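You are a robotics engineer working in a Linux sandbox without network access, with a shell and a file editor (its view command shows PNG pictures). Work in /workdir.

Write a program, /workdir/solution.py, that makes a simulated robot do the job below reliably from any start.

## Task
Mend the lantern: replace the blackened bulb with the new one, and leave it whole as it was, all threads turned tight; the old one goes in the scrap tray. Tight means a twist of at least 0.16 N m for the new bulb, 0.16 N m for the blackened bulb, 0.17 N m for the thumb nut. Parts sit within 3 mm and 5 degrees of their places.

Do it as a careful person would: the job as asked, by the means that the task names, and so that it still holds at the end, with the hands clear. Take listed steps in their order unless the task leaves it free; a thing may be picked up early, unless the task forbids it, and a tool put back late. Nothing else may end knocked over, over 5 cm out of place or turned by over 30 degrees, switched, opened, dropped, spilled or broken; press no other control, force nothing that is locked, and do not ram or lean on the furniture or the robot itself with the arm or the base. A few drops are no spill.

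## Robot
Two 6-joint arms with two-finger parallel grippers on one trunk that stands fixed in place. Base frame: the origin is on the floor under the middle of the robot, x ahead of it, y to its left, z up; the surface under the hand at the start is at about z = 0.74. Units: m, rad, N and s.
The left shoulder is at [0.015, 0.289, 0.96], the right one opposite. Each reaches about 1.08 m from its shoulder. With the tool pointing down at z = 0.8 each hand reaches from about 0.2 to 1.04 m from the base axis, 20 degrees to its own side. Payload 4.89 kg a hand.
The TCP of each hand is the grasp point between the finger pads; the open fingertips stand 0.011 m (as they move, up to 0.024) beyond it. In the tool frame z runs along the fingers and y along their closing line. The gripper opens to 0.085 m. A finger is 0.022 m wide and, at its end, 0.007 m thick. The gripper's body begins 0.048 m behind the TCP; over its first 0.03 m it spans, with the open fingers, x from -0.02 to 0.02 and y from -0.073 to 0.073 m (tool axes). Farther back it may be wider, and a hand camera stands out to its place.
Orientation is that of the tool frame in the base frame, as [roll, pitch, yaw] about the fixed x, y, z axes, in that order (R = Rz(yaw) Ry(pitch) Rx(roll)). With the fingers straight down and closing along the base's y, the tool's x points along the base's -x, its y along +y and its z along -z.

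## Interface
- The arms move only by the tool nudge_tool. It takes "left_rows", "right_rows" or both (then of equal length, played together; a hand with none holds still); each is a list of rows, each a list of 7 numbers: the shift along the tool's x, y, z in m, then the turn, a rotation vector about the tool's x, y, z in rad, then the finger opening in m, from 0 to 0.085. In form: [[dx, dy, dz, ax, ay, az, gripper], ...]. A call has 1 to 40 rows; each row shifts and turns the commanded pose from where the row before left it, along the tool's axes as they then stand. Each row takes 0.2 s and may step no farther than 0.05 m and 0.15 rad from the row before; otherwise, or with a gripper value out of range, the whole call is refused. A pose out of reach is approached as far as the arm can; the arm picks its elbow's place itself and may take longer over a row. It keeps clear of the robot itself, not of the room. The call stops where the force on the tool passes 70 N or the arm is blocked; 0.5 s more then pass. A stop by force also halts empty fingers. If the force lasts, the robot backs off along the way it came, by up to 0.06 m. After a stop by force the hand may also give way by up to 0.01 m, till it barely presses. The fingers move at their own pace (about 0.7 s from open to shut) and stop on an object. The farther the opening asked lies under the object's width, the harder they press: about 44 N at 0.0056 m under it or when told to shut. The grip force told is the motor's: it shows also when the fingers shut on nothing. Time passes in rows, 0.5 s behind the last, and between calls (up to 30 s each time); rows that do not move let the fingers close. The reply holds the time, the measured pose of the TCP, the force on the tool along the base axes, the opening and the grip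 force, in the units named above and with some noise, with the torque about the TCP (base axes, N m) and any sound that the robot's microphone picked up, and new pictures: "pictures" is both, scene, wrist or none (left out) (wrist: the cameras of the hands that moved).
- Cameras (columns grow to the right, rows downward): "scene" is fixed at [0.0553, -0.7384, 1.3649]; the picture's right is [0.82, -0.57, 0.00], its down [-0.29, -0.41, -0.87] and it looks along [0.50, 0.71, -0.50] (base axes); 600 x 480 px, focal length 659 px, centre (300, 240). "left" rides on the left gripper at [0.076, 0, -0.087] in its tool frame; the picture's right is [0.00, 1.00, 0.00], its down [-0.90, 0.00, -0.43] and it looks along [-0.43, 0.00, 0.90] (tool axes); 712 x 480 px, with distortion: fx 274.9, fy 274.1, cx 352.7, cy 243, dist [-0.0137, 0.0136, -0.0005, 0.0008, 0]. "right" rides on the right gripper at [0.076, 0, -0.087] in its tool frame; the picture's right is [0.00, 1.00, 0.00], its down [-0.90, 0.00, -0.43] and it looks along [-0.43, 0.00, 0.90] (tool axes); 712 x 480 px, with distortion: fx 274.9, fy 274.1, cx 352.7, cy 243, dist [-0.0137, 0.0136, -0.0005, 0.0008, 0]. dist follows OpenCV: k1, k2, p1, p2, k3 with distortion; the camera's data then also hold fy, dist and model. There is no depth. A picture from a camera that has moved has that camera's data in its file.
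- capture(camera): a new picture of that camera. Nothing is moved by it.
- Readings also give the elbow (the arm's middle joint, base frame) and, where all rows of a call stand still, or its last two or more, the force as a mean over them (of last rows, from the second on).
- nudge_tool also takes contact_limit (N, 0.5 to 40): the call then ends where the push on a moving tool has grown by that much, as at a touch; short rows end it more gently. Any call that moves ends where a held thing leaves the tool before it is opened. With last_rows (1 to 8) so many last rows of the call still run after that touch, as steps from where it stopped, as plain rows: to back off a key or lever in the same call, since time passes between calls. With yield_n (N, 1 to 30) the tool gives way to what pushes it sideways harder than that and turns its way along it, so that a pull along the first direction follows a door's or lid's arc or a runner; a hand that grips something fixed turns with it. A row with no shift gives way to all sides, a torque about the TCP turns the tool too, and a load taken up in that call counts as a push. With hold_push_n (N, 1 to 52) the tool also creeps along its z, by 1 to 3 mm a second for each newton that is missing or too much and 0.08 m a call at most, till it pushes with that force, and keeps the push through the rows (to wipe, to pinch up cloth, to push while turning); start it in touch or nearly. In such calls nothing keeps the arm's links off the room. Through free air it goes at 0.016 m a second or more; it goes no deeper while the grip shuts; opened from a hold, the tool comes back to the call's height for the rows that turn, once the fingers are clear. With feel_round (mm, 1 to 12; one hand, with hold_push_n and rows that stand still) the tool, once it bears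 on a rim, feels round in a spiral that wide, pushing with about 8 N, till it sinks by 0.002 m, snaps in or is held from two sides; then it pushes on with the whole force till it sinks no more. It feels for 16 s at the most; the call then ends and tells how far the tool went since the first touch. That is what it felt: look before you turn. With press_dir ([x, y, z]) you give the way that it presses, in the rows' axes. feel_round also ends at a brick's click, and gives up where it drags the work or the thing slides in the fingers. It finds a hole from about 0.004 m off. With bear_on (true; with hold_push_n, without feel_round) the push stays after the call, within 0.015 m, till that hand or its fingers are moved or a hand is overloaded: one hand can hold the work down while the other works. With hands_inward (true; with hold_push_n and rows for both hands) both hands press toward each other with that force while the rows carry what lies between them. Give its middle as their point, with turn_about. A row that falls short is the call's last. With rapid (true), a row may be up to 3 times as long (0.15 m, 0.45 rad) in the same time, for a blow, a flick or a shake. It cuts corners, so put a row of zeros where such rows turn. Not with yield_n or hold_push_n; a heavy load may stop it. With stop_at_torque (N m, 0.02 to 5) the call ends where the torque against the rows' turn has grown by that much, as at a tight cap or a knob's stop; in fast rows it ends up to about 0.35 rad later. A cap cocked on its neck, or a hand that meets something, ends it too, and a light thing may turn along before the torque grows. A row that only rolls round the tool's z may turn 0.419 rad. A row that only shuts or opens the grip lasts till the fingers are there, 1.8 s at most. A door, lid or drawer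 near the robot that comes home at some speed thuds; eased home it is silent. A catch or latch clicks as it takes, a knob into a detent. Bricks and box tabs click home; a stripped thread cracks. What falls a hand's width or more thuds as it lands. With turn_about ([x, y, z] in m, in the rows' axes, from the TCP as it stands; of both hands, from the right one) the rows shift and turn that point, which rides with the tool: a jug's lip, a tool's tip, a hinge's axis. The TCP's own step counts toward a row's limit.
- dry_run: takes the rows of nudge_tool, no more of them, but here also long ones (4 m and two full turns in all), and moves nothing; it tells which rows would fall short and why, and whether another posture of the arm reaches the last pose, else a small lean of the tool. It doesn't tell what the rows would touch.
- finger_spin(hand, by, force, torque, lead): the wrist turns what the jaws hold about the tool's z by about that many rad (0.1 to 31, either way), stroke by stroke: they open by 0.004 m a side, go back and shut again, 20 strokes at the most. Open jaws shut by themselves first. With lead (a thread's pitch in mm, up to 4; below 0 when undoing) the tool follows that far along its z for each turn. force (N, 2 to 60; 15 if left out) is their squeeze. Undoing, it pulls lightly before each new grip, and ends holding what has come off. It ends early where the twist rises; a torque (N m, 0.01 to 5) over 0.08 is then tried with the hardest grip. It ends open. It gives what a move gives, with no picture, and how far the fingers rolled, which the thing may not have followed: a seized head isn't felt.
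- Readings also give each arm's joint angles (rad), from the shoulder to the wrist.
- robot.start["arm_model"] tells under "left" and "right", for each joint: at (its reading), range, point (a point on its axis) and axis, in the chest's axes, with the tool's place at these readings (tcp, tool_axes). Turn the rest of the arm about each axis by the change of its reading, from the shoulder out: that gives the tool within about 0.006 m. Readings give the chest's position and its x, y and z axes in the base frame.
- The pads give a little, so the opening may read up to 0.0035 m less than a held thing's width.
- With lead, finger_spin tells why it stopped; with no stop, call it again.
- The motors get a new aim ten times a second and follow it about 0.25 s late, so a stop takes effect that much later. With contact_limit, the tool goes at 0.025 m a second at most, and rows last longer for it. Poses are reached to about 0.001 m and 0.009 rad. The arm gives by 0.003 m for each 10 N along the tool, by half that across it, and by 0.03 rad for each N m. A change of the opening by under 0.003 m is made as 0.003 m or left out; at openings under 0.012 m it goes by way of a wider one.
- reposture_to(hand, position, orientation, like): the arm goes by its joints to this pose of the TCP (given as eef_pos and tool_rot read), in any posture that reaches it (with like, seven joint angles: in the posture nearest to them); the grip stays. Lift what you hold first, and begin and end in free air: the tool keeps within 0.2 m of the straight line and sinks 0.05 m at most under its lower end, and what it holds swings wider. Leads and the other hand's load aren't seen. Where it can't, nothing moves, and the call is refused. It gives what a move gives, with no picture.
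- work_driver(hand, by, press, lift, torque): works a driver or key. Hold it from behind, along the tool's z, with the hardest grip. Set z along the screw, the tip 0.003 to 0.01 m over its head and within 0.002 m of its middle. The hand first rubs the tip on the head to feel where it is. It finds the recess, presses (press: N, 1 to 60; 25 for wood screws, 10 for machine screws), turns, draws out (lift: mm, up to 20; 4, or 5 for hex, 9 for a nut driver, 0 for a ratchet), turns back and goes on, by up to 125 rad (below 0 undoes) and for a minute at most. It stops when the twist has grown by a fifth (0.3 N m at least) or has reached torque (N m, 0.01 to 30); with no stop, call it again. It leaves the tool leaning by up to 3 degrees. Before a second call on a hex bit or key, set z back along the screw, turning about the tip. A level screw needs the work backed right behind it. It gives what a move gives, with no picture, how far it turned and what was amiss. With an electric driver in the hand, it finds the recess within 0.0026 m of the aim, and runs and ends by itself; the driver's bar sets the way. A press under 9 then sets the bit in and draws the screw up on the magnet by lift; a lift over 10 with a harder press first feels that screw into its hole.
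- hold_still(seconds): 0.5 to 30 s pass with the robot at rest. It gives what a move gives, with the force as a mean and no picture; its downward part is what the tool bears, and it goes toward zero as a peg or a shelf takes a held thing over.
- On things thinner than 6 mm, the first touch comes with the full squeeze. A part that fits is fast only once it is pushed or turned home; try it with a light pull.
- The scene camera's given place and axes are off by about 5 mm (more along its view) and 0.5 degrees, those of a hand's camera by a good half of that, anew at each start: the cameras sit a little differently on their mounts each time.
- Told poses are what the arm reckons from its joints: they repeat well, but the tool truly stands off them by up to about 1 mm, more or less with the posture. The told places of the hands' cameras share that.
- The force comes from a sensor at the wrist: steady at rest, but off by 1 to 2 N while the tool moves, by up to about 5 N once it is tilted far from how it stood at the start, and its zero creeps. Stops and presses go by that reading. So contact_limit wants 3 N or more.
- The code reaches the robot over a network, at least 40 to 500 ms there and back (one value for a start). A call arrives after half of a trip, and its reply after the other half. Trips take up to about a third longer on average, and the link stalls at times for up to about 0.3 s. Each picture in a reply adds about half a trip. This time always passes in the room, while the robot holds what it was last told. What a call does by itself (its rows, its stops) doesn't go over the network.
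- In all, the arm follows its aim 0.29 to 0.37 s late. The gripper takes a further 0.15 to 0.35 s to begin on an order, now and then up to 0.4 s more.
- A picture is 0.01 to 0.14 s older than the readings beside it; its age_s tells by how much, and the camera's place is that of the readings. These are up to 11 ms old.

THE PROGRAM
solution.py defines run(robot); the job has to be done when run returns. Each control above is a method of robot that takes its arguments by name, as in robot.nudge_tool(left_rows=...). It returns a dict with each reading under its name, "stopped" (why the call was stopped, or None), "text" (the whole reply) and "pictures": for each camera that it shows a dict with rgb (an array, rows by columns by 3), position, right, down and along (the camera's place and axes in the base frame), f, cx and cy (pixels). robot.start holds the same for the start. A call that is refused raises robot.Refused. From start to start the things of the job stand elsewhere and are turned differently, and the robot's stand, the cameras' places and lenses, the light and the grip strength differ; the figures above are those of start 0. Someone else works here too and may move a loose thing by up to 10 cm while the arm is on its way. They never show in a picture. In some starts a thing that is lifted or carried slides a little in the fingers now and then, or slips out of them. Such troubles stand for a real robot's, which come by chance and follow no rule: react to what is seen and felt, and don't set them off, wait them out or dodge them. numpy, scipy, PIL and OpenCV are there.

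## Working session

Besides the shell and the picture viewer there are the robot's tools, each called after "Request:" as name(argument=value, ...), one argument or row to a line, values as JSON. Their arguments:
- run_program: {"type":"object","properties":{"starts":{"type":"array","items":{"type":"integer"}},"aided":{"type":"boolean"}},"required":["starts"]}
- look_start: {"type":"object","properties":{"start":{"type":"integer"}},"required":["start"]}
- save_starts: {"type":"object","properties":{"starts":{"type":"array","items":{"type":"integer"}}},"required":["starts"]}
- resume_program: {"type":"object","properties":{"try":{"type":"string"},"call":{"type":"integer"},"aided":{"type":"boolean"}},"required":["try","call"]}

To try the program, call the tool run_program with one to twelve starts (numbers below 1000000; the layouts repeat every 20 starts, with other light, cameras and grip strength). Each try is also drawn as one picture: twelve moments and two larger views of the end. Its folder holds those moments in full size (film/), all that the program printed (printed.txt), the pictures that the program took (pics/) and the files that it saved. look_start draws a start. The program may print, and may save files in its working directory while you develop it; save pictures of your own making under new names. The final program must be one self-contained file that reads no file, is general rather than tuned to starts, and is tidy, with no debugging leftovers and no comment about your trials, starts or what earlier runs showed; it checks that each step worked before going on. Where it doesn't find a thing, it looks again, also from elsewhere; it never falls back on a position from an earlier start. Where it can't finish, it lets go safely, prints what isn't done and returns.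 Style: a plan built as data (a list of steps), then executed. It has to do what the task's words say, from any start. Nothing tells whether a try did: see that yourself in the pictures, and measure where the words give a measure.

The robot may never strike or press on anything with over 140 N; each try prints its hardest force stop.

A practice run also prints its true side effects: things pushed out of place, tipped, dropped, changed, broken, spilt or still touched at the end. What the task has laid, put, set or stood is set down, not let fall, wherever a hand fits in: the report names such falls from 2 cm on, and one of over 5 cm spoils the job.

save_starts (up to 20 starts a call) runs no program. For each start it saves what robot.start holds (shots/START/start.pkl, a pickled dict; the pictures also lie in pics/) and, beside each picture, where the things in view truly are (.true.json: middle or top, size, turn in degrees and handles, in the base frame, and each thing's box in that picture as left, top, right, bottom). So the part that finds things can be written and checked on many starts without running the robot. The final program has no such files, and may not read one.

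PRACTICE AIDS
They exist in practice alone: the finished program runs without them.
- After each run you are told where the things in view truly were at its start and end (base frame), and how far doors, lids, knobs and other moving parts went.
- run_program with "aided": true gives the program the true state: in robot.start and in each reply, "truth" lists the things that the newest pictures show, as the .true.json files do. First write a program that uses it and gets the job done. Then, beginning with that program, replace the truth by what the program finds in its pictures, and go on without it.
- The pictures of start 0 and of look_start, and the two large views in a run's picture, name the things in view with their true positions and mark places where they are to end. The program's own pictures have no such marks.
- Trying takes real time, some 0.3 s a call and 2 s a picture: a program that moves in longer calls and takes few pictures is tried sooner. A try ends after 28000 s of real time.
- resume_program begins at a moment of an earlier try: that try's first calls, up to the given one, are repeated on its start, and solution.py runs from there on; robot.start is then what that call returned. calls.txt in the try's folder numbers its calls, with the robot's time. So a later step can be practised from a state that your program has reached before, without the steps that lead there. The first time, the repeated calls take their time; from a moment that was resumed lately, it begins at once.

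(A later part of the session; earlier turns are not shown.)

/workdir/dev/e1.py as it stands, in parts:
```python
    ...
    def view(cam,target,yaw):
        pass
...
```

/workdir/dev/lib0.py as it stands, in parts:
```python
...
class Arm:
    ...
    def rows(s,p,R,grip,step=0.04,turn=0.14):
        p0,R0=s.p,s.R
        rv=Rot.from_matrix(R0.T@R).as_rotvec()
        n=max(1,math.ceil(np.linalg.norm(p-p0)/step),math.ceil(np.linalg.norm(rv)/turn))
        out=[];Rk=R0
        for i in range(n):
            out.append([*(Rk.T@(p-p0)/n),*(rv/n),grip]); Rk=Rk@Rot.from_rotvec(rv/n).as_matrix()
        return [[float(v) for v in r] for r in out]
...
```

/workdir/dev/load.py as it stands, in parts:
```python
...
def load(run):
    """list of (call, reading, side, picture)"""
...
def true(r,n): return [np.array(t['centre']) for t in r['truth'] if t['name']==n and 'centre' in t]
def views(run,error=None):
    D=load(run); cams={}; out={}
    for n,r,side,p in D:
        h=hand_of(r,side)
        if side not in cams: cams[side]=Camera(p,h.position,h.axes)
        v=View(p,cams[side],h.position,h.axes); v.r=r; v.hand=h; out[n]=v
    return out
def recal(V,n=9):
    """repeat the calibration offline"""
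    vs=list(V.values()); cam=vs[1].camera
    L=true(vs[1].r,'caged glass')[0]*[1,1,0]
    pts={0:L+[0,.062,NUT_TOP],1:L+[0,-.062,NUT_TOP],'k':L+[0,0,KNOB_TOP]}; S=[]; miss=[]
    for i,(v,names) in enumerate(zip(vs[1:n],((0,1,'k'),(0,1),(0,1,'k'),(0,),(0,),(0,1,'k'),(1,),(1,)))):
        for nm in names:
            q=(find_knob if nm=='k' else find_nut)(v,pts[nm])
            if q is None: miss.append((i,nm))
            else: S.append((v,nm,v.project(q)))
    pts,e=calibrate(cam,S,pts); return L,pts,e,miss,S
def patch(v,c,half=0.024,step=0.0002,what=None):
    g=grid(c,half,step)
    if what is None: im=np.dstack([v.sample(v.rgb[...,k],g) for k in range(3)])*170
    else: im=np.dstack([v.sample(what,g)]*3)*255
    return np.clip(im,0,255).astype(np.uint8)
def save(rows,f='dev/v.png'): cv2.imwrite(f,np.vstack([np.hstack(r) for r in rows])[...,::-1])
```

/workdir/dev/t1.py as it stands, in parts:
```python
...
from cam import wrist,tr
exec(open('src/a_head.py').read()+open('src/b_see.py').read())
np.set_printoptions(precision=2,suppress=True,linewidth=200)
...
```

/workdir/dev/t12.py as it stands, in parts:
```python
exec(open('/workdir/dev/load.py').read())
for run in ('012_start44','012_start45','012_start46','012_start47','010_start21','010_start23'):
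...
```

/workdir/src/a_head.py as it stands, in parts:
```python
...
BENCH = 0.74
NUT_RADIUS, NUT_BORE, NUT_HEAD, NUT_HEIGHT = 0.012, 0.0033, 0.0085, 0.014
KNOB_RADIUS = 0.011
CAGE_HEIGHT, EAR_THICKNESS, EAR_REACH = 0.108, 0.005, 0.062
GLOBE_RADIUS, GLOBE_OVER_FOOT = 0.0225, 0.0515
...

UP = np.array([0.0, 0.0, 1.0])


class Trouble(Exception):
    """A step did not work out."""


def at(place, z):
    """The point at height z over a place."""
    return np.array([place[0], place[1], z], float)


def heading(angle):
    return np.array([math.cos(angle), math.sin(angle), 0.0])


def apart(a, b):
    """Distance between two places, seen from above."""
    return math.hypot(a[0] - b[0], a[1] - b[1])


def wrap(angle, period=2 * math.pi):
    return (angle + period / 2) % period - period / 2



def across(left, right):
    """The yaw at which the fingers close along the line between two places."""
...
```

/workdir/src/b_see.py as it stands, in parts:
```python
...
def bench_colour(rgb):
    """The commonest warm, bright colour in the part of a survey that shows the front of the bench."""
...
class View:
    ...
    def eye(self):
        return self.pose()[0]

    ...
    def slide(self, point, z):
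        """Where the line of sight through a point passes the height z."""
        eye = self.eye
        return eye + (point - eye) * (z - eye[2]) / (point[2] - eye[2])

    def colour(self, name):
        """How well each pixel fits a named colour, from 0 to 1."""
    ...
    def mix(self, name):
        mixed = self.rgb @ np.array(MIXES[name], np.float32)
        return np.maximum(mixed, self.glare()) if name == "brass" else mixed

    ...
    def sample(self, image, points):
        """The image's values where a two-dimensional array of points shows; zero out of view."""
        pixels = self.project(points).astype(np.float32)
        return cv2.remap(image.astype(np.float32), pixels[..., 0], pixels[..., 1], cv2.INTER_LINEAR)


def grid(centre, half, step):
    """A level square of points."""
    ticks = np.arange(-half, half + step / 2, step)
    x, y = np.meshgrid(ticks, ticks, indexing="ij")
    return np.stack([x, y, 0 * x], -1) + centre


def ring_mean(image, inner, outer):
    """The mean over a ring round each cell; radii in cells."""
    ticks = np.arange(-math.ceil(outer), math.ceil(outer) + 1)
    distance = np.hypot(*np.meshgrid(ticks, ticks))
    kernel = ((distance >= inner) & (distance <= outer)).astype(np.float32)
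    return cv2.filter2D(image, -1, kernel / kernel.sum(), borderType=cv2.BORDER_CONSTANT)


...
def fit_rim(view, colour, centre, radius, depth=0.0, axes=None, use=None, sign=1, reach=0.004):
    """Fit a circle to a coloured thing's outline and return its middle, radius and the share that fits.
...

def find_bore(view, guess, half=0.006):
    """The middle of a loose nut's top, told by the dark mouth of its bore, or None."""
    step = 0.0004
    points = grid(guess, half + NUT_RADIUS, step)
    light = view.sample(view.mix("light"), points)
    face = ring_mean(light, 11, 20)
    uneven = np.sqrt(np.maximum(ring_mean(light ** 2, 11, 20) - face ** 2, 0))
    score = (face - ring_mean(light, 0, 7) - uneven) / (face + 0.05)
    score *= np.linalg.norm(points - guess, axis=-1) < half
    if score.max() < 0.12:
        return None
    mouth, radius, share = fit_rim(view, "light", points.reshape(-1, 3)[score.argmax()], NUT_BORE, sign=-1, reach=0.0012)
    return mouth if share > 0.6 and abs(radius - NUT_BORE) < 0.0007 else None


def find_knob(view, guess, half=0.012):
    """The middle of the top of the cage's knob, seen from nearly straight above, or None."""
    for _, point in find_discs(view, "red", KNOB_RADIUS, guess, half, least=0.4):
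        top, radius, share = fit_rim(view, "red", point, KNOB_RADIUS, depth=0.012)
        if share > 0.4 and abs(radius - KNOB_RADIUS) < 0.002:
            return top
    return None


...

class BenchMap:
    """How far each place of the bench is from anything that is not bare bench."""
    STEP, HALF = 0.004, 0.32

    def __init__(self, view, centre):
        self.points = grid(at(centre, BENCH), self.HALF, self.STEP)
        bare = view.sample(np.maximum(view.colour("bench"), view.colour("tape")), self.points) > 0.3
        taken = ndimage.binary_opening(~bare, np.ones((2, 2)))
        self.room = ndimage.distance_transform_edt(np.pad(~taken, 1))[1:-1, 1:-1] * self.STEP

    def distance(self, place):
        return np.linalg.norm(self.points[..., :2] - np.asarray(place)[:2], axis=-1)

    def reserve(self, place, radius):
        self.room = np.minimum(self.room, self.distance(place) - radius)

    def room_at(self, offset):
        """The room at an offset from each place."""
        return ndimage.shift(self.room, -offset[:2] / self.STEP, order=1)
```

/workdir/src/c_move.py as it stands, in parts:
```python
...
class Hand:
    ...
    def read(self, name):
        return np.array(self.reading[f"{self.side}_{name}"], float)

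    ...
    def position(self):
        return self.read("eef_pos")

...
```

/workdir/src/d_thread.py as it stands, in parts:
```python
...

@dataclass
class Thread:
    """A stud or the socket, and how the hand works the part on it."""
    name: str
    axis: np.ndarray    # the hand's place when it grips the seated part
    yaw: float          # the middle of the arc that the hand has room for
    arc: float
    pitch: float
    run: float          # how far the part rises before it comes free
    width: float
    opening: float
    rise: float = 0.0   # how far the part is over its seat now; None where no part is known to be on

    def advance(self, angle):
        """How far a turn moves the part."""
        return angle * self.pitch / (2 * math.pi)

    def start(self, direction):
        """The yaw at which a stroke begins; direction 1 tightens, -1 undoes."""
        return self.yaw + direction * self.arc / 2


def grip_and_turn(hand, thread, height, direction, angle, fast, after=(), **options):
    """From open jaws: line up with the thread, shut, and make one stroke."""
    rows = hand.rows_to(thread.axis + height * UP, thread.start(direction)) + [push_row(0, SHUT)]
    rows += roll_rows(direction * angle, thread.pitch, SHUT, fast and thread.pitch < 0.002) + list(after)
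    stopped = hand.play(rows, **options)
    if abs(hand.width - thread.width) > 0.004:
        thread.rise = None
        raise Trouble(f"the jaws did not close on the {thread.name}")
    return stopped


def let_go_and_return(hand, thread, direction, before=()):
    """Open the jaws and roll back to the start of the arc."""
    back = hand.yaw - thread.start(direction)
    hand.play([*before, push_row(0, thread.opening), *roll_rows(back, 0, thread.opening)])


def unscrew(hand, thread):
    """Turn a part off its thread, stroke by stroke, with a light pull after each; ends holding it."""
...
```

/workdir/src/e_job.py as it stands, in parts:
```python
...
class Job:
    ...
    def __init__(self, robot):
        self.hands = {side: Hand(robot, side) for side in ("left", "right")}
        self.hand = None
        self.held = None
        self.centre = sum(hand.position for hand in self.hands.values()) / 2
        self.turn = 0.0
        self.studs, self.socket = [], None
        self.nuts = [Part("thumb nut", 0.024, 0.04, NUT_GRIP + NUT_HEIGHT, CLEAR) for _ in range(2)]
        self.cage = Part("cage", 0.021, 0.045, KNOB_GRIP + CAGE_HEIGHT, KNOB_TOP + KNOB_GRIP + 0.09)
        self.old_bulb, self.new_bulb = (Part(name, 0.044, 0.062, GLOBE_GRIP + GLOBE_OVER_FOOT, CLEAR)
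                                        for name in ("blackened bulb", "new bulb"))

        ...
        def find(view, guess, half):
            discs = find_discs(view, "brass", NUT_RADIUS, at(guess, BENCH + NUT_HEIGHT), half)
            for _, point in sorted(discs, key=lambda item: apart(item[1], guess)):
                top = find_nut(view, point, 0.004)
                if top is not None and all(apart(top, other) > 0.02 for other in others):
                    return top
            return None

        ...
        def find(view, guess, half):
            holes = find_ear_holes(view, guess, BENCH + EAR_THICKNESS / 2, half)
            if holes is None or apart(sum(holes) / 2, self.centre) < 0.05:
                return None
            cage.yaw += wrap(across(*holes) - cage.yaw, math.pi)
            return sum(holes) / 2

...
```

View /workdir/dev/v.png

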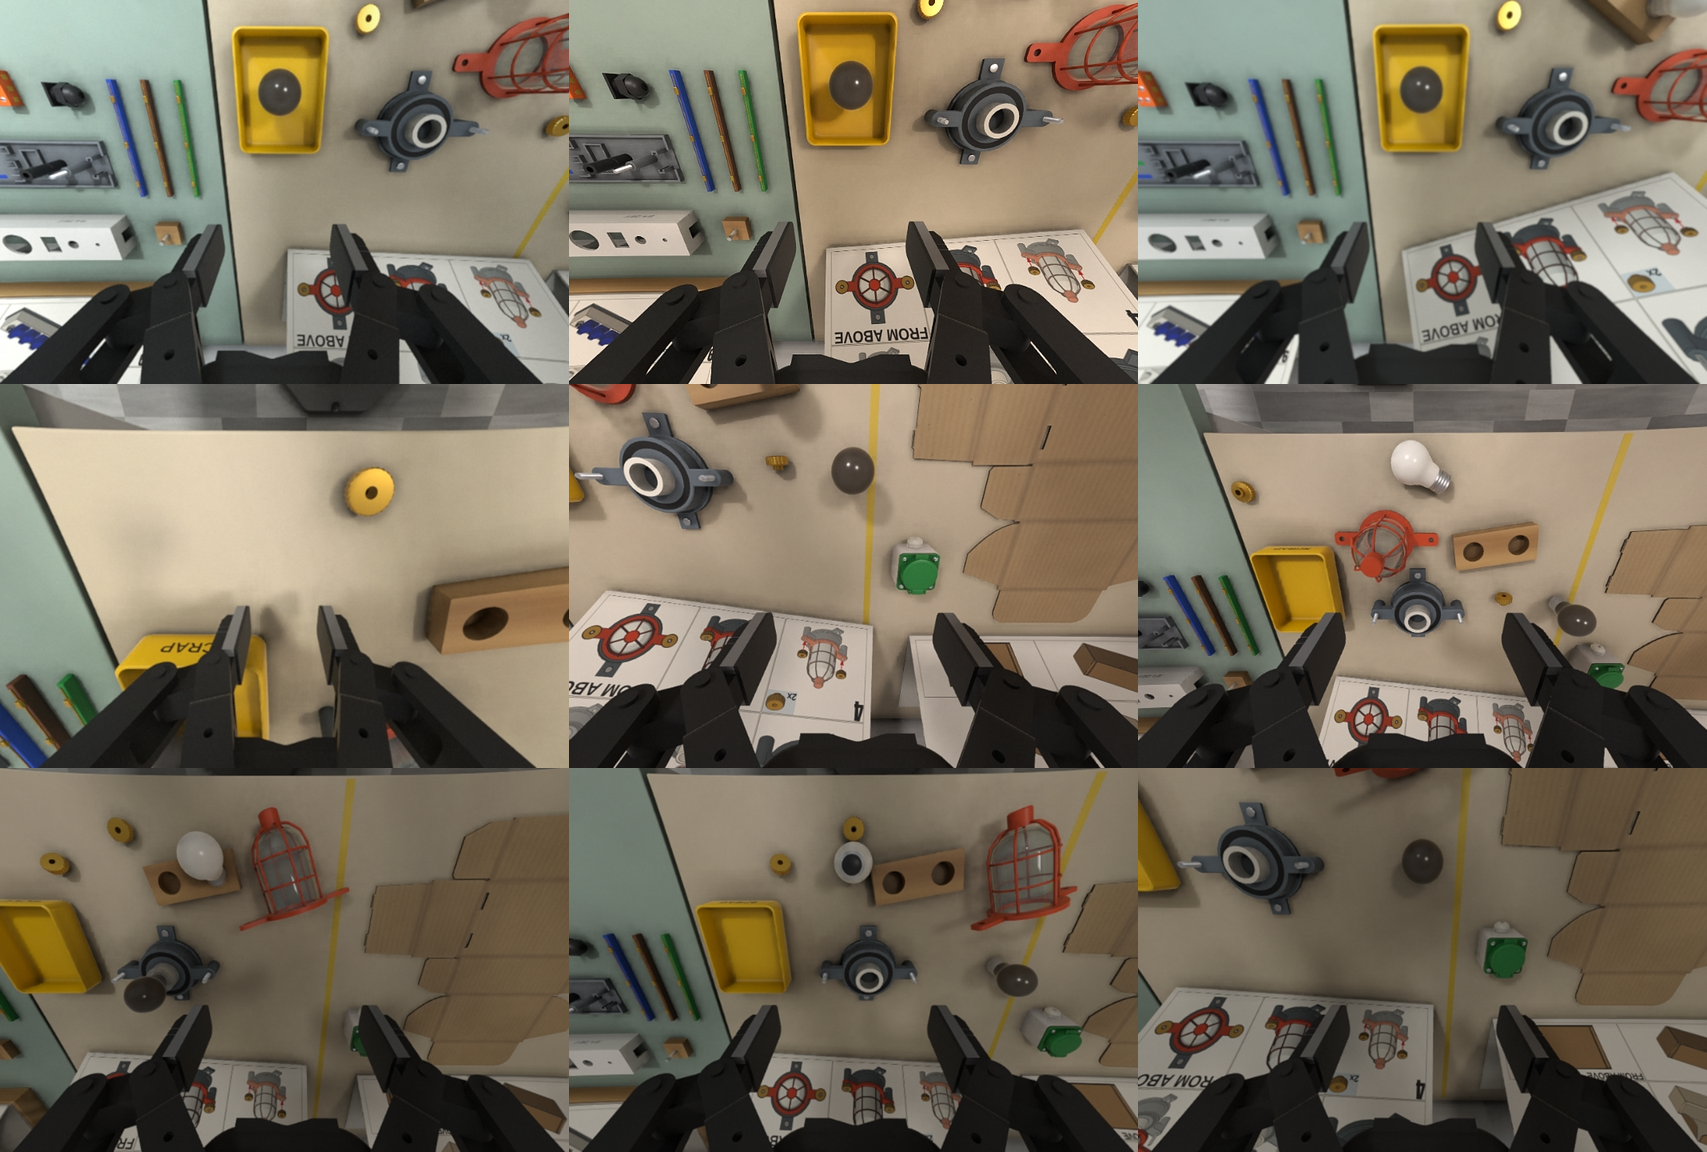

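```bash
cd /workdir
python - <<E
import pickle,numpy as np
S=pickle.load(open('shots/0/start.pkl','rb'))
for s in ('left','right'):
    m=S['arm_model'][s]
    print(s,{k:v for k,v in m.items() if k!='joints'} if isinstance(m,dict) else '')
    for j in (m['joints'] if isinstance(m,dict) and 'joints' in m else m): print('  ',j)
E
grep -B3 -A3 "held cage" runs/015_start60/log.txt | head -8 | cut -c1-140; grep -m3 "w0.0447\|w0.045" runs/015_start60/log.txt | cut -c1-140; python - <<E
import json
for t in json.load(open('/workdir/start0/pics/000_scene.true.json')) if __import__('os').path.exists('/workdir/start0/pics/000_scene.true.json') else []: pass
import glob
f=glob.glob('/workdir/shots/0/**/*scene*.true.json',recursive=True)[0]
d=json.load(open(f)); d=d if isinstance(d,list) else list(d.values())[0]
for t in d:
    if 'mailer' not in t['name']: print(t['name'],t.get('centre') or t.get('top'),t.get('size'))
E
```

```text
left {'at': [0.32882, 0.19321, 0.0, 1.60919, 1.80223, 1.56975, 0.32865], 'range': [[-2.96706, 2.96706], [-1.65806, 1.95477], [0.0, 0.0], [0.03491, 2.86234], [-1.15192, 4.76475], [-2.96706, 2.96706], [-3.05433, 3.05433]], 'point': [[0.06, 0.42, 0.0], [0.0154, 0.2894, 0.0], [0.0154, 0.2894, 0.0], [0.1349, 0.387, 0.4171], [0.496, 0.2638, 0.3272], [0.455, 0.1436, 0.3272], [0.5496, 0.1112, 0.2272]], 'axis': [[0.0, 0.0, -1.0], [0.323, 0.9464, 0.0], [0.0, 0.0, 0.0], [0.323, 0.9464, 0.0], [-0.323, -0.9464, 0.0], [0.9464, -0.323, -0.0001], [0.0004, 0.0009, 1.0]], 'slides': [False, False, False, False, False, False, False], 'tcp': [0.5496, 0.1111, 0.0851], 'tool_axes': [[-1.0, 0.0003, 0.0004], [0.0003, 1.0, -0.0009], [-0.0004, -0.0009, -1.0]]}
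   at
   range
   point
   axis
   slides
   tcp
   tool_axes
right {'at': [-0.11502, -0.04154, 0.0, 1.87675, 1.83539, 1.57097, -0.11519], 'range': [[-2.96706, 2.96706], [-1.65806, 1.95477], [0.0, 0.0], [0.03491, 2.86234], [-1.15192, 4.76475], [-2.96706, 2.96706], [-3.05433, 3.05433]], 'point': [[0.06, -0.42, 0.0], [0.0758, -0.2829, 0.0], [0.0758, -0.2829, 0.0], [0.0433, -0.411, 0.4246], [0.4192, -0.4544, 0.3222], [0.4337, -0.3283, 0.3222], [0.5331, -0.3397, 0.2222]], 'axis': [[0.0, 0.0, 1.0], [0.1147, 0.9934, 0.0], [0.0, 0.0, 0.0], [0.1147, 0.9934, 0.0], [-0.1147, -0.9934, 0.0], [-0.9934, 0.1147, -0.0003], [0.0003, -0.0002, -1.0]], 'slides': [False, False, False, False, False, False, False], 'tcp': [0.5331, -0.3398, 0.0802], 'tool_axes': [[-1.0, -0.0003, -0.0003], [-0.0003, 1.0, -0.0002], [0.0003, -0.0002, -1.0]]}
   at
   range
   point
   axis
   slides
   tcp
   tool_axes
341 t652 nud  489.9,48.3,981.5 y0.01 F0.5,0.3,-2.9 M0.01,0.06,-0.01 w0.0218 g40.2  C(490,48,915,-89,0)
342 t653 nud  563.8,-60.2,981.4 y0.01 F-0.6,0.8,-2.5 M-0.11,-0.09,0.01 w0.0218 g40.2  C(564,-60,915,-89,0)
343 t654 nud  563.6,-59.8,981.2 y0.01 F-0.6,0.8,-2.7 M-0.11,-0.08,0.0 w0.0218 g39.2  C(564,-59,915,-89,0)
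# held cage [ -0.5418   0.2566 119.1261] -0.0335 0.1252
344 t655 nud  563.1,-60.3,958.8 y0.00 F0.2,0.3,-2.7 M-0.01,0.02,0.01 w0.0218 g39.6  C(564,-60,892,-90,0)
345 t656 nud  563.0,-60.3,958.7 y0.00 F0.0,0.1,-2.3 M0.02,0.0,0.01 w0.0218 g39.8  C(563,-60,892,-90,0)
346 t657 nud  563.0,-60.2,958.9 y-0.00 F0.2,0.1,-2.2 M0.02,0.04,0.01 w0.0218 g39.8  C(563,-60,893,-90,0)
347 t658 nud  563.0,-60.2,958.9 y-0.00 F0.4,0.3,-2.3 M0.01,0.07,0.01 w0.0218 g40.2 
12 t18 nud  563.8,1.9,927.8 y-2.12 F-0.1,0.0,-0.2 M0.03,-0.03,-0.02 w0.0452 g0.1 
13 t19 nud  564.2,0.9,850.1 y-2.12 F-0.8,0.4,1.1 M-0.08,-0.13,-0.01 w0.0452 g0.1 
14 t20 nud  564.1,0.8,850.2 y-2.12 F-0.5,0.3,0.9 M-0.06,-0.07,-0.01 w0.0452 g0.1 Traceback (most recent call last):
  File "<stdin>", line 6, in <module>
TypeError: 'float' object is not iterable
```

```bash
cd /workdir && cat >> dev/load.py <<'E'
def cviews(run):
    """views with the logged calibration and bench colour of the work hand"""
    V=views(run); t=open(f'/workdir/runs/{run}/log.txt').read()
    e=np.array(re.findall(r'calibrated.*\[([^\]]*)\]\n',t)[0].split(),float)
    n0=int([l for l in t[t.find('STEP measure') if 'STEP measure' in t else 0:].split('\n') if l and l[0]!='#'][0].split()[0])
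    cam=list(V.values())[-1].camera; cam.error=e
    first=[v for n,v in V.items() if v.camera is cam and n>=n0][0]; cam.bench_colour=bench_colour(first.picture['rgb'])
    for v in V.values():
        if v.camera is cam: v.rgb=(v.picture['rgb']/cam.bench_colour).astype(np.float32); v._shades={}
    return V
def thing(v,name,near=None):
    T=[t for t in v.r['truth'] if t['name']==name and 'centre' in t]
    return T[0] if near is None else min(T,key=lambda t:apart(t['centre'],near))
E
python - <<E
exec(open('dev/load.py').read())
V=cviews('014_start23'); W=cviews('014_start21')
rows=[]
def P(v,c,half,names):
    st=half/190
    return [patch(v,c,half,st)]+[patch(v,c,half,st,v.colour(n)) for n in names]
c=np.array(thing(V[247],'caged glass')['centre']); print(thing(V[247],'caged glass'))
b=np.array(thing(W[321],'new bulb')['centre']); print(thing(W[321],'new bulb'))
o=np.array(thing(W[297],'blackened bulb')['centre'])
rows.append(P(V[249],c,0.08,['red'])+P(W[323],b,0.05,['white']))
rows.append(P(W[299],o,0.05,['dark'])+P(W[321],b,0.05,['white']))
save(rows)
E
```

```text
{'name': 'caged glass', 'centre': [0.467, 0.109, 0.774], 'size': [0.144, 0.078, 0.108], 'yaw': -74.0, 'tilt': 95, 'foot_top_z': [0.711, 0.838]}
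{'name': 'new bulb', 'centre': [0.518, 0.147, 0.76], 'size': [0.045, 0.045, 0.074], 'yaw': -39.0, 'tilt': 77, 'foot_top_z': [0.721, 0.799]}
```

View /workdir/dev/v.png

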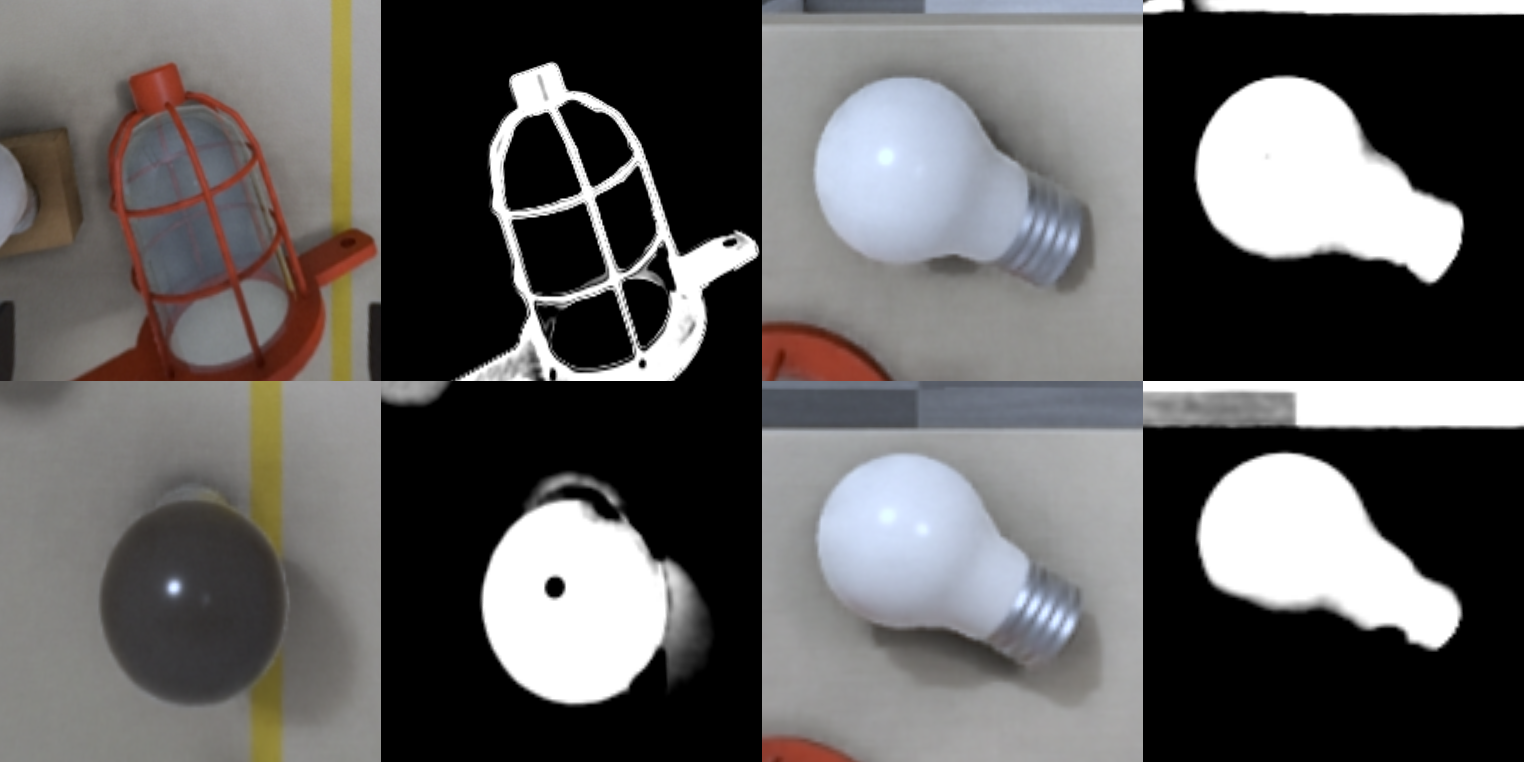

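```bash
cd /workdir && mkdir -p dev/v2 && cp src/*.py dev/v2/ && python - <<'E'
import re
p='src/a_head.py'; s=open(p).read()
s=s.replace('''UP = np.array([0.0, 0.0, 1.0])


class Trouble''','''UP = np.array([0.0, 0.0, 1.0])


@dataclass(frozen=True)
class Shape:
    """How a round part looks and lies."""
    colour: str
    outline: tuple  # pairs of height over its foot and radius
    rests: tuple    # the tilts, in degrees, at which it lies still
    waist: float    # the height on its axis at which it is taken when it has fallen over
    radius: float   # at the waist


BULB_OUTLINE = ((0.0, 0.006), (0.004, 0.0125), (0.022, 0.0135)) + tuple(
    (GLOBE_OVER_FOOT + GLOBE_RADIUS * math.sin(angle), GLOBE_RADIUS * math.cos(angle))
    for angle in np.radians([-40, -15, 10, 35, 60, 88]))
NUT = Shape("brass", ((0.0, 0.006), (0.0055, 0.006), (0.0055, NUT_RADIUS), (NUT_HEIGHT, NUT_RADIUS)),
            (0, 36, 90, 180), NUT_HEIGHT - NUT_HEAD / 2, NUT_RADIUS)
CAGE = Shape("red", ((0.0, 0.039), (0.005, 0.039), (0.005, 0.034), (0.068, 0.034), (0.086, 0.024),
                     (0.093, KNOB_RADIUS), (CAGE_HEIGHT, KNOB_RADIUS)), (0, 95), 0.042, 0.034)
NEW_BULB = Shape("white", BULB_OUTLINE, (0, 77, 180), GLOBE_OVER_FOOT, GLOBE_RADIUS)
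OLD_BULB = Shape("dark", BULB_OUTLINE, (0, 77, 180), GLOBE_OVER_FOOT, GLOBE_RADIUS)


class Trouble''')
s=s.replace("period / 2\n\n\n\ndef across","period / 2\n\n\ndef across")
open(p,'w').write(s)
p='src/b_see.py'; s=open(p).read()
s=s.replace('''        eye = self.eye
        return eye + (point - eye) * (z - eye[2]) / (point[2] - eye[2])''','''        eye = self.eye
        return eye + (point - eye) * (z - eye[2]) / (point[..., 2:] - eye[2])''')
s=s.replace('''class BenchMap:''','''@dataclass
class Pose:
    """How a part lies: the point of its waist, its axis's tilt, and the heading that its top leans to."""
    waist: np.ndarray
    tilt: float
    heading: float


def rings_of(shape, tilt, turn=0.0):
    """Rings of points round a tilted part, from its waist."""
    angles = np.linspace(0, 2 * math.pi, 24, endpoint=False)
    rings = [np.stack([radius * np.cos(angles), radius * np.sin(angles), 0 * angles + height - shape.waist], 1)
             for height, radius in shape.outline]
    return np.array(rings) @ Rotation.from_euler("yz", [tilt, turn]).as_matrix().T


def silhouette(view, rings, middle, step, half):
    """What a part hides of the level of middle, on a grid of 2 * half + 1 cells a side."""
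    cells = ((view.slide(rings, middle[2]) - middle)[..., 1::-1] / step + half) * 3 + 1
    image = np.zeros((6 * half + 3, 6 * half + 3), np.float32)
    for pair in zip(cells, cells[1:]):
        cv2.fillConvexPoly(image, cv2.convexHull(np.rint(np.concatenate(pair)).astype(np.int32)), 1.0)
    return cv2.resize(image, (2 * half + 1, 2 * half + 1), interpolation=cv2.INTER_AREA)


def fit_pose(views, shape, guess, floor, turns=72):
    """The resting pose near a guess whose silhouettes fit best, and for each view how well, from 0 to 1."""
    size = shape.outline[-1][0] / 2 + shape.radius
    step, half, reach = size / 32, 40, 24
    poses = [(math.radians(tilt), turn) for tilt in shape.rests
             for turn in np.linspace(-math.pi, math.pi, turns if tilt % 180 else 1, endpoint=False)]
    middle = at(guess, floor + shape.radius)
    for _ in range(2):
        points = grid(middle, (half + reach) * step, step)
        patches = [view.sample(view.colour(shape.colour), points) for view in views]
        patches = [np.maximum(patch, ndimage.binary_fill_holes(ndimage.binary_closing(patch > 0.4))) for patch in patches]
        trials = []
        for tilt, turn in poses:
            rings = rings_of(shape, tilt, turn)
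            waist = at(middle, floor - rings[..., 2].min())
            shades = [silhouette(view, waist + rings, middle, step, half) for view in views]
            gain = sum(cv2.matchTemplate(2 * patch - 1, shade, cv2.TM_CCORR) for patch, shade in zip(patches, shades))
            cell = np.array(np.unravel_index(gain.argmax(), gain.shape))
            trials.append((gain.max(), Pose(waist + at(cell - reach, 0) * step, tilt, turn), shades, cell))
        _, pose, shades, (i, j) = max(trials, key=lambda trial: trial[0])
        middle = pose.waist
    fits = []
    for patch, shade in zip(patches, shades):
        patch, border = patch[i:i + 2 * half + 1, j:j + 2 * half + 1], ndimage.binary_dilation(shade > 0, iterations=6)
        fits.append((patch * shade).sum() / shade.sum() - patch[border & (shade == 0)].mean())
    fit_pose.trials = trials  #dev
    return pose, np.array(fits)


class BenchMap:''')
open(p,'w').write(s)
E
cat > dev/t13.py <<'E'
exec(open('dev/load.py').read())
A=cviews('014_start21'); B=cviews('014_start23'); C=cviews('014_start48')
for V,ns,name,sh,near in ((A,(101,103,105,107),'thumb nut',NUT,(0.713,0.28)),(A,(126,128,130,132),'thumb nut',NUT,(0.7,0.28)),(A,(235,237,239,241),'thumb nut',NUT,(0.55,-0.05)),
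    (B,(218,220,222,224),'thumb nut',NUT,(0.47,-0.17)),(C,(126,128,130,132),'thumb nut',NUT,(0.66,0.19)),
    (A,(260,262,264,266),'caged glass',CAGE,None),(B,(243,245,247,249),'caged glass',CAGE,None),(A,(293,295,297,299),'blackened bulb',OLD_BULB,None),
    (A,(317,319,321,323),'new bulb',NEW_BULB,None),(B,(300,302,304,306),'new bulb',NEW_BULB,None)):
    t=thing(V[ns[2]],name,near); c=np.array(t['centre']); t0=time.time()
    pose,f=fit_pose([V[n] for n in ns],sh,c+[0.004,-0.003,0],BENCH)
    best={}
    for g,p,_,_ in fit_pose.trials: best[round(math.degrees(p.tilt))]=max(best.get(round(math.degrees(p.tilt)),-1e9),round(float(g)))
    print(name,t['tilt'],t['yaw'],'->',round(math.degrees(pose.tilt)),round(math.degrees(pose.heading)),(pose.waist-c)*1000,f,best,round(time.time()-t0,1))
E
python dev/t13.py
```

```text
thumb nut 0 43.0 -> 0 -180 [-0.75  0.56  2.75] [0.94 0.83 0.94 0.94] {0: 4740, 36: 4666, 90: 3770, 180: 4527} 1.0
thumb nut 90 93.0 -> 90 -180 [-2.53  0.56  0.  ] [0.86 0.76 0.87 0.9 ] {0: 1293, 36: 1542, 90: 2846, 180: 1381} 1.0
thumb nut 180 102.0 -> 180 -180 [-0.75  0.56 -2.75] [0.92 0.84 0.94 0.91] {0: 4290, 36: 4226, 90: 3473, 180: 4724} 1.0
thumb nut 36 -92.0 -> 0 -180 [-1.94  0.56  0.75] [0.95 0.9  0.97 0.9 ] {0: 4948, 36: 4927, 90: 3648, 180: 4672} 1.0
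thumb nut 180 -30.0 -> 180 -180 [-0.16 -0.63 -2.75] [0.93 0.81 0.94 0.94] {0: 4391, 36: 4279, 90: 3574, 180: 4673} 1.1
caged glass 0 -91.0 -> 0 -180 [ -1.5   -0.25 -12.  ] [0.81 0.78 0.78 0.79] {0: 2323, 95: 1731} 0.6
caged glass 95 -74.0 -> 95 -160 [12.25  2.5   2.14] [0.22 0.9  0.88 0.86] {0: 1662, 95: 2457} 0.5
blackened bulb 0 77.0 -> 0 -180 [ 0.28  0.72 14.5 ] [0.92 0.83 0.91 0.87] {0: 1714, 77: 1034, 180: 1437} 0.6
new bulb 77 -39.0 -> 77 -120 [ -9.01 -12.3    2.86] [0.77 0.8  0.8  0.91] {0: 1292, 77: 2048, 180: 1531} 0.6
new bulb 178 -175.0 -> 180 -180 [  0.28   0.72 -14.51] [0.9  0.93 0.94 0.7 ] {0: 1043, 77: 828, 180: 1480} 0.6
```

```bash
cd /workdir && python - <<'E'
p='src/b_see.py'; s=open(p).read()
a=s.index('def find_bore('); b=s.index('def find_knob(')
s=s[:a]+'''def darkest_mouth(view, guess, half):
    """The point near a guess that looks most like the dark mouth of a nut's bore, and how clearly."""
    points = grid(guess, half + NUT_RADIUS, 0.0004)
    light = view.sample(view.mix("light"), points)
    face = ring_mean(light, 11, 20)
    uneven = np.sqrt(np.maximum(ring_mean(light ** 2, 11, 20) - face ** 2, 0))
    score = (face - ring_mean(light, 0, 7) - uneven) / (face + 0.05)
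    score[np.linalg.norm(points - guess, axis=-1) > half] = -1
    return points.reshape(-1, 3)[score.argmax()], score.max()


def find_bore(view, guess, half=0.006):
    """The middle of a loose nut's top, told by the mouth of its bore, or None."""
    mouth, contrast = darkest_mouth(view, guess, half)
    mouth, radius, share = fit_rim(view, "light", mouth, NUT_BORE, sign=-1, reach=0.0012)
    return mouth if contrast > 0.12 and share > 0.6 and abs(radius - NUT_BORE) < 0.0007 else None


'''+s[b:]
open(p,'w').write(s)
E
cat > dev/t14.py <<'E'
exec(open('dev/load.py').read())
import dataclasses
UPR=dataclasses.replace(NUT,rests=(0,))
def test(v,c):
    pose,f=fit_pose([v],UPR,c,BENCH); m,k=darkest_mouth(v,at(pose.waist,BENCH+NUT_HEIGHT),0.005)
    return (m-pose.waist)[:2]*1000,round(float(k),2),round(float(f[0]),2)
B=cviews('014_start23')
for n in (218,220,222,224,226): print('lean',n,B[n].hand.position[2],*test(B[n],np.array(thing(B[222],'thumb nut',(0.47,-0.17))['centre'])))
for run in sorted(glob.glob('runs/015_*')):
    V=cviews(run[5:]); out=[]
    for n,v in V.items():
        if 0.95<v.hand.position[2]<0.99:
            for t in v.r['truth']:
                if t['name']=='thumb nut' and 'centre' in t and t['centre'][2]<0.75 and apart(t['centre'],v.eye)<0.05:
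                    o,k,f=test(v,np.array(t['centre'])); out.append('%.1f/%.2f/%.2f'%(np.linalg.norm(o),k,f))
    print(run[-2:],*out[:7])
E
python dev/t14.py
```

```text
lean 218 0.9798 [-2.6  1. ] 0.57 0.95
lean 220 1.0806 [-3.   0.6] 0.52 0.9
lean 222 0.9601 [-3.  1.] 0.53 0.97
lean 224 0.8594 [-2.6  0.6] 0.57 0.93
lean 226 0.81 [-3.   0.2] 0.66 0.96Traceback (most recent call last):
  File "/workdir/dev/t14.py", line 10, in <module>
    V=cviews(run[5:]); out=[]
  File "<string>", line 46, in cviews
ValueError: invalid literal for int() with base 10: 'STEP'
```

```bash
cd /workdir && sed -i "s/t.find('STEP measure') if/t.find('# STEP measure') if/" dev/load.py && python dev/t14.py | tail -12
```

```text
60 0.3/0.57/0.89 1.0/0.54/0.90 0.8/0.56/0.89 0.6/0.54/0.89
62 0.6/0.67/0.90 1.4/0.66/0.92 0.6/0.68/0.89 1.2/0.65/0.93
63 0.6/0.52/0.88 1.0/0.52/0.89 0.6/0.52/0.88 0.6/0.50/0.88 0.3/0.67/0.91
66 0.6/0.67/0.90 1.0/0.62/0.95 0.6/0.66/0.89 1.0/0.61/0.94
67 0.6/0.54/0.85 1.0/0.50/0.91 0.6/0.54/0.85 1.0/0.50/0.92
72 1.0/0.70/0.92 0.6/0.70/0.94 0.6/0.69/0.93 1.0/0.71/0.93
73 0.6/0.67/0.91 1.4/0.63/0.94 1.2/0.66/0.91 1.4/0.59/0.94
74 0.6/0.66/0.90 1.0/0.64/0.92 0.6/0.66/0.91 1.0/0.64/0.91
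75 0.3/0.60/0.92 0.6/0.59/0.90 0.6/0.59/0.92 0.6/0.58/0.90 1.0/0.57/0.90
76 0.6/0.46/0.86 0.6/0.44/0.86 0.3/0.45/0.86 0.6/0.45/0.87
77 0.6/0.66/0.90 1.4/0.59/0.95 0.6/0.66/0.90 1.4/0.59/0.95
78 1.0/0.59/0.92 0.6/0.59/0.92 0.3/0.50/0.92
```

```bash
cd /workdir && sed -i 's|    return (m-pose.waist)\[:2\]\*1000.*|    top=fit_rim(v,"brass",at(pose.waist,BENCH+NUT_HEIGHT),NUT_RADIUS,depth=NUT_HEAD)[0]; m,k=darkest_mouth(v,top,0.0048)\n    return (m-top)[:2]*1000,round(float(k),2),round(float(f[0]),2)|; s|%.1f/%.2f/%.2f.%(np.linalg.norm(o),k,f)|%.1f'"'"'%np.linalg.norm(o)|' dev/t14.py && python dev/t14.py | tr '\n' ';'
```

```text
lean 218 0.9798 [-2.4  0.8] 0.57 0.95;lean 220 1.0806 [-2.   0.8] 0.51 0.9;lean 222 0.9601 [-2.4  0.8] 0.53 0.97;lean 224 0.8594 [-2.4  0.4] 0.57 0.93;lean 226 0.81 [-2.4  0.4] 0.66 0.96;60 0.4 0.4 0.4 0.4;62 0.8 0.8 0.8 0.8;63 0.4 0.4 0.4 0.4 0.0;66 0.4 0.8 0.4 0.8;67 0.4 0.8 0.6 0.8;72 0.8 0.8 0.8 0.8;73 0.4 0.8 0.4 0.8;74 0.4 0.8 0.4 0.4;75 0.4 0.4 0.4 0.4 0.4;76 0.0 0.4 0.4 0.4;77 0.4 0.8 0.4 0.8;78 0.4 0.4 0.0;
```

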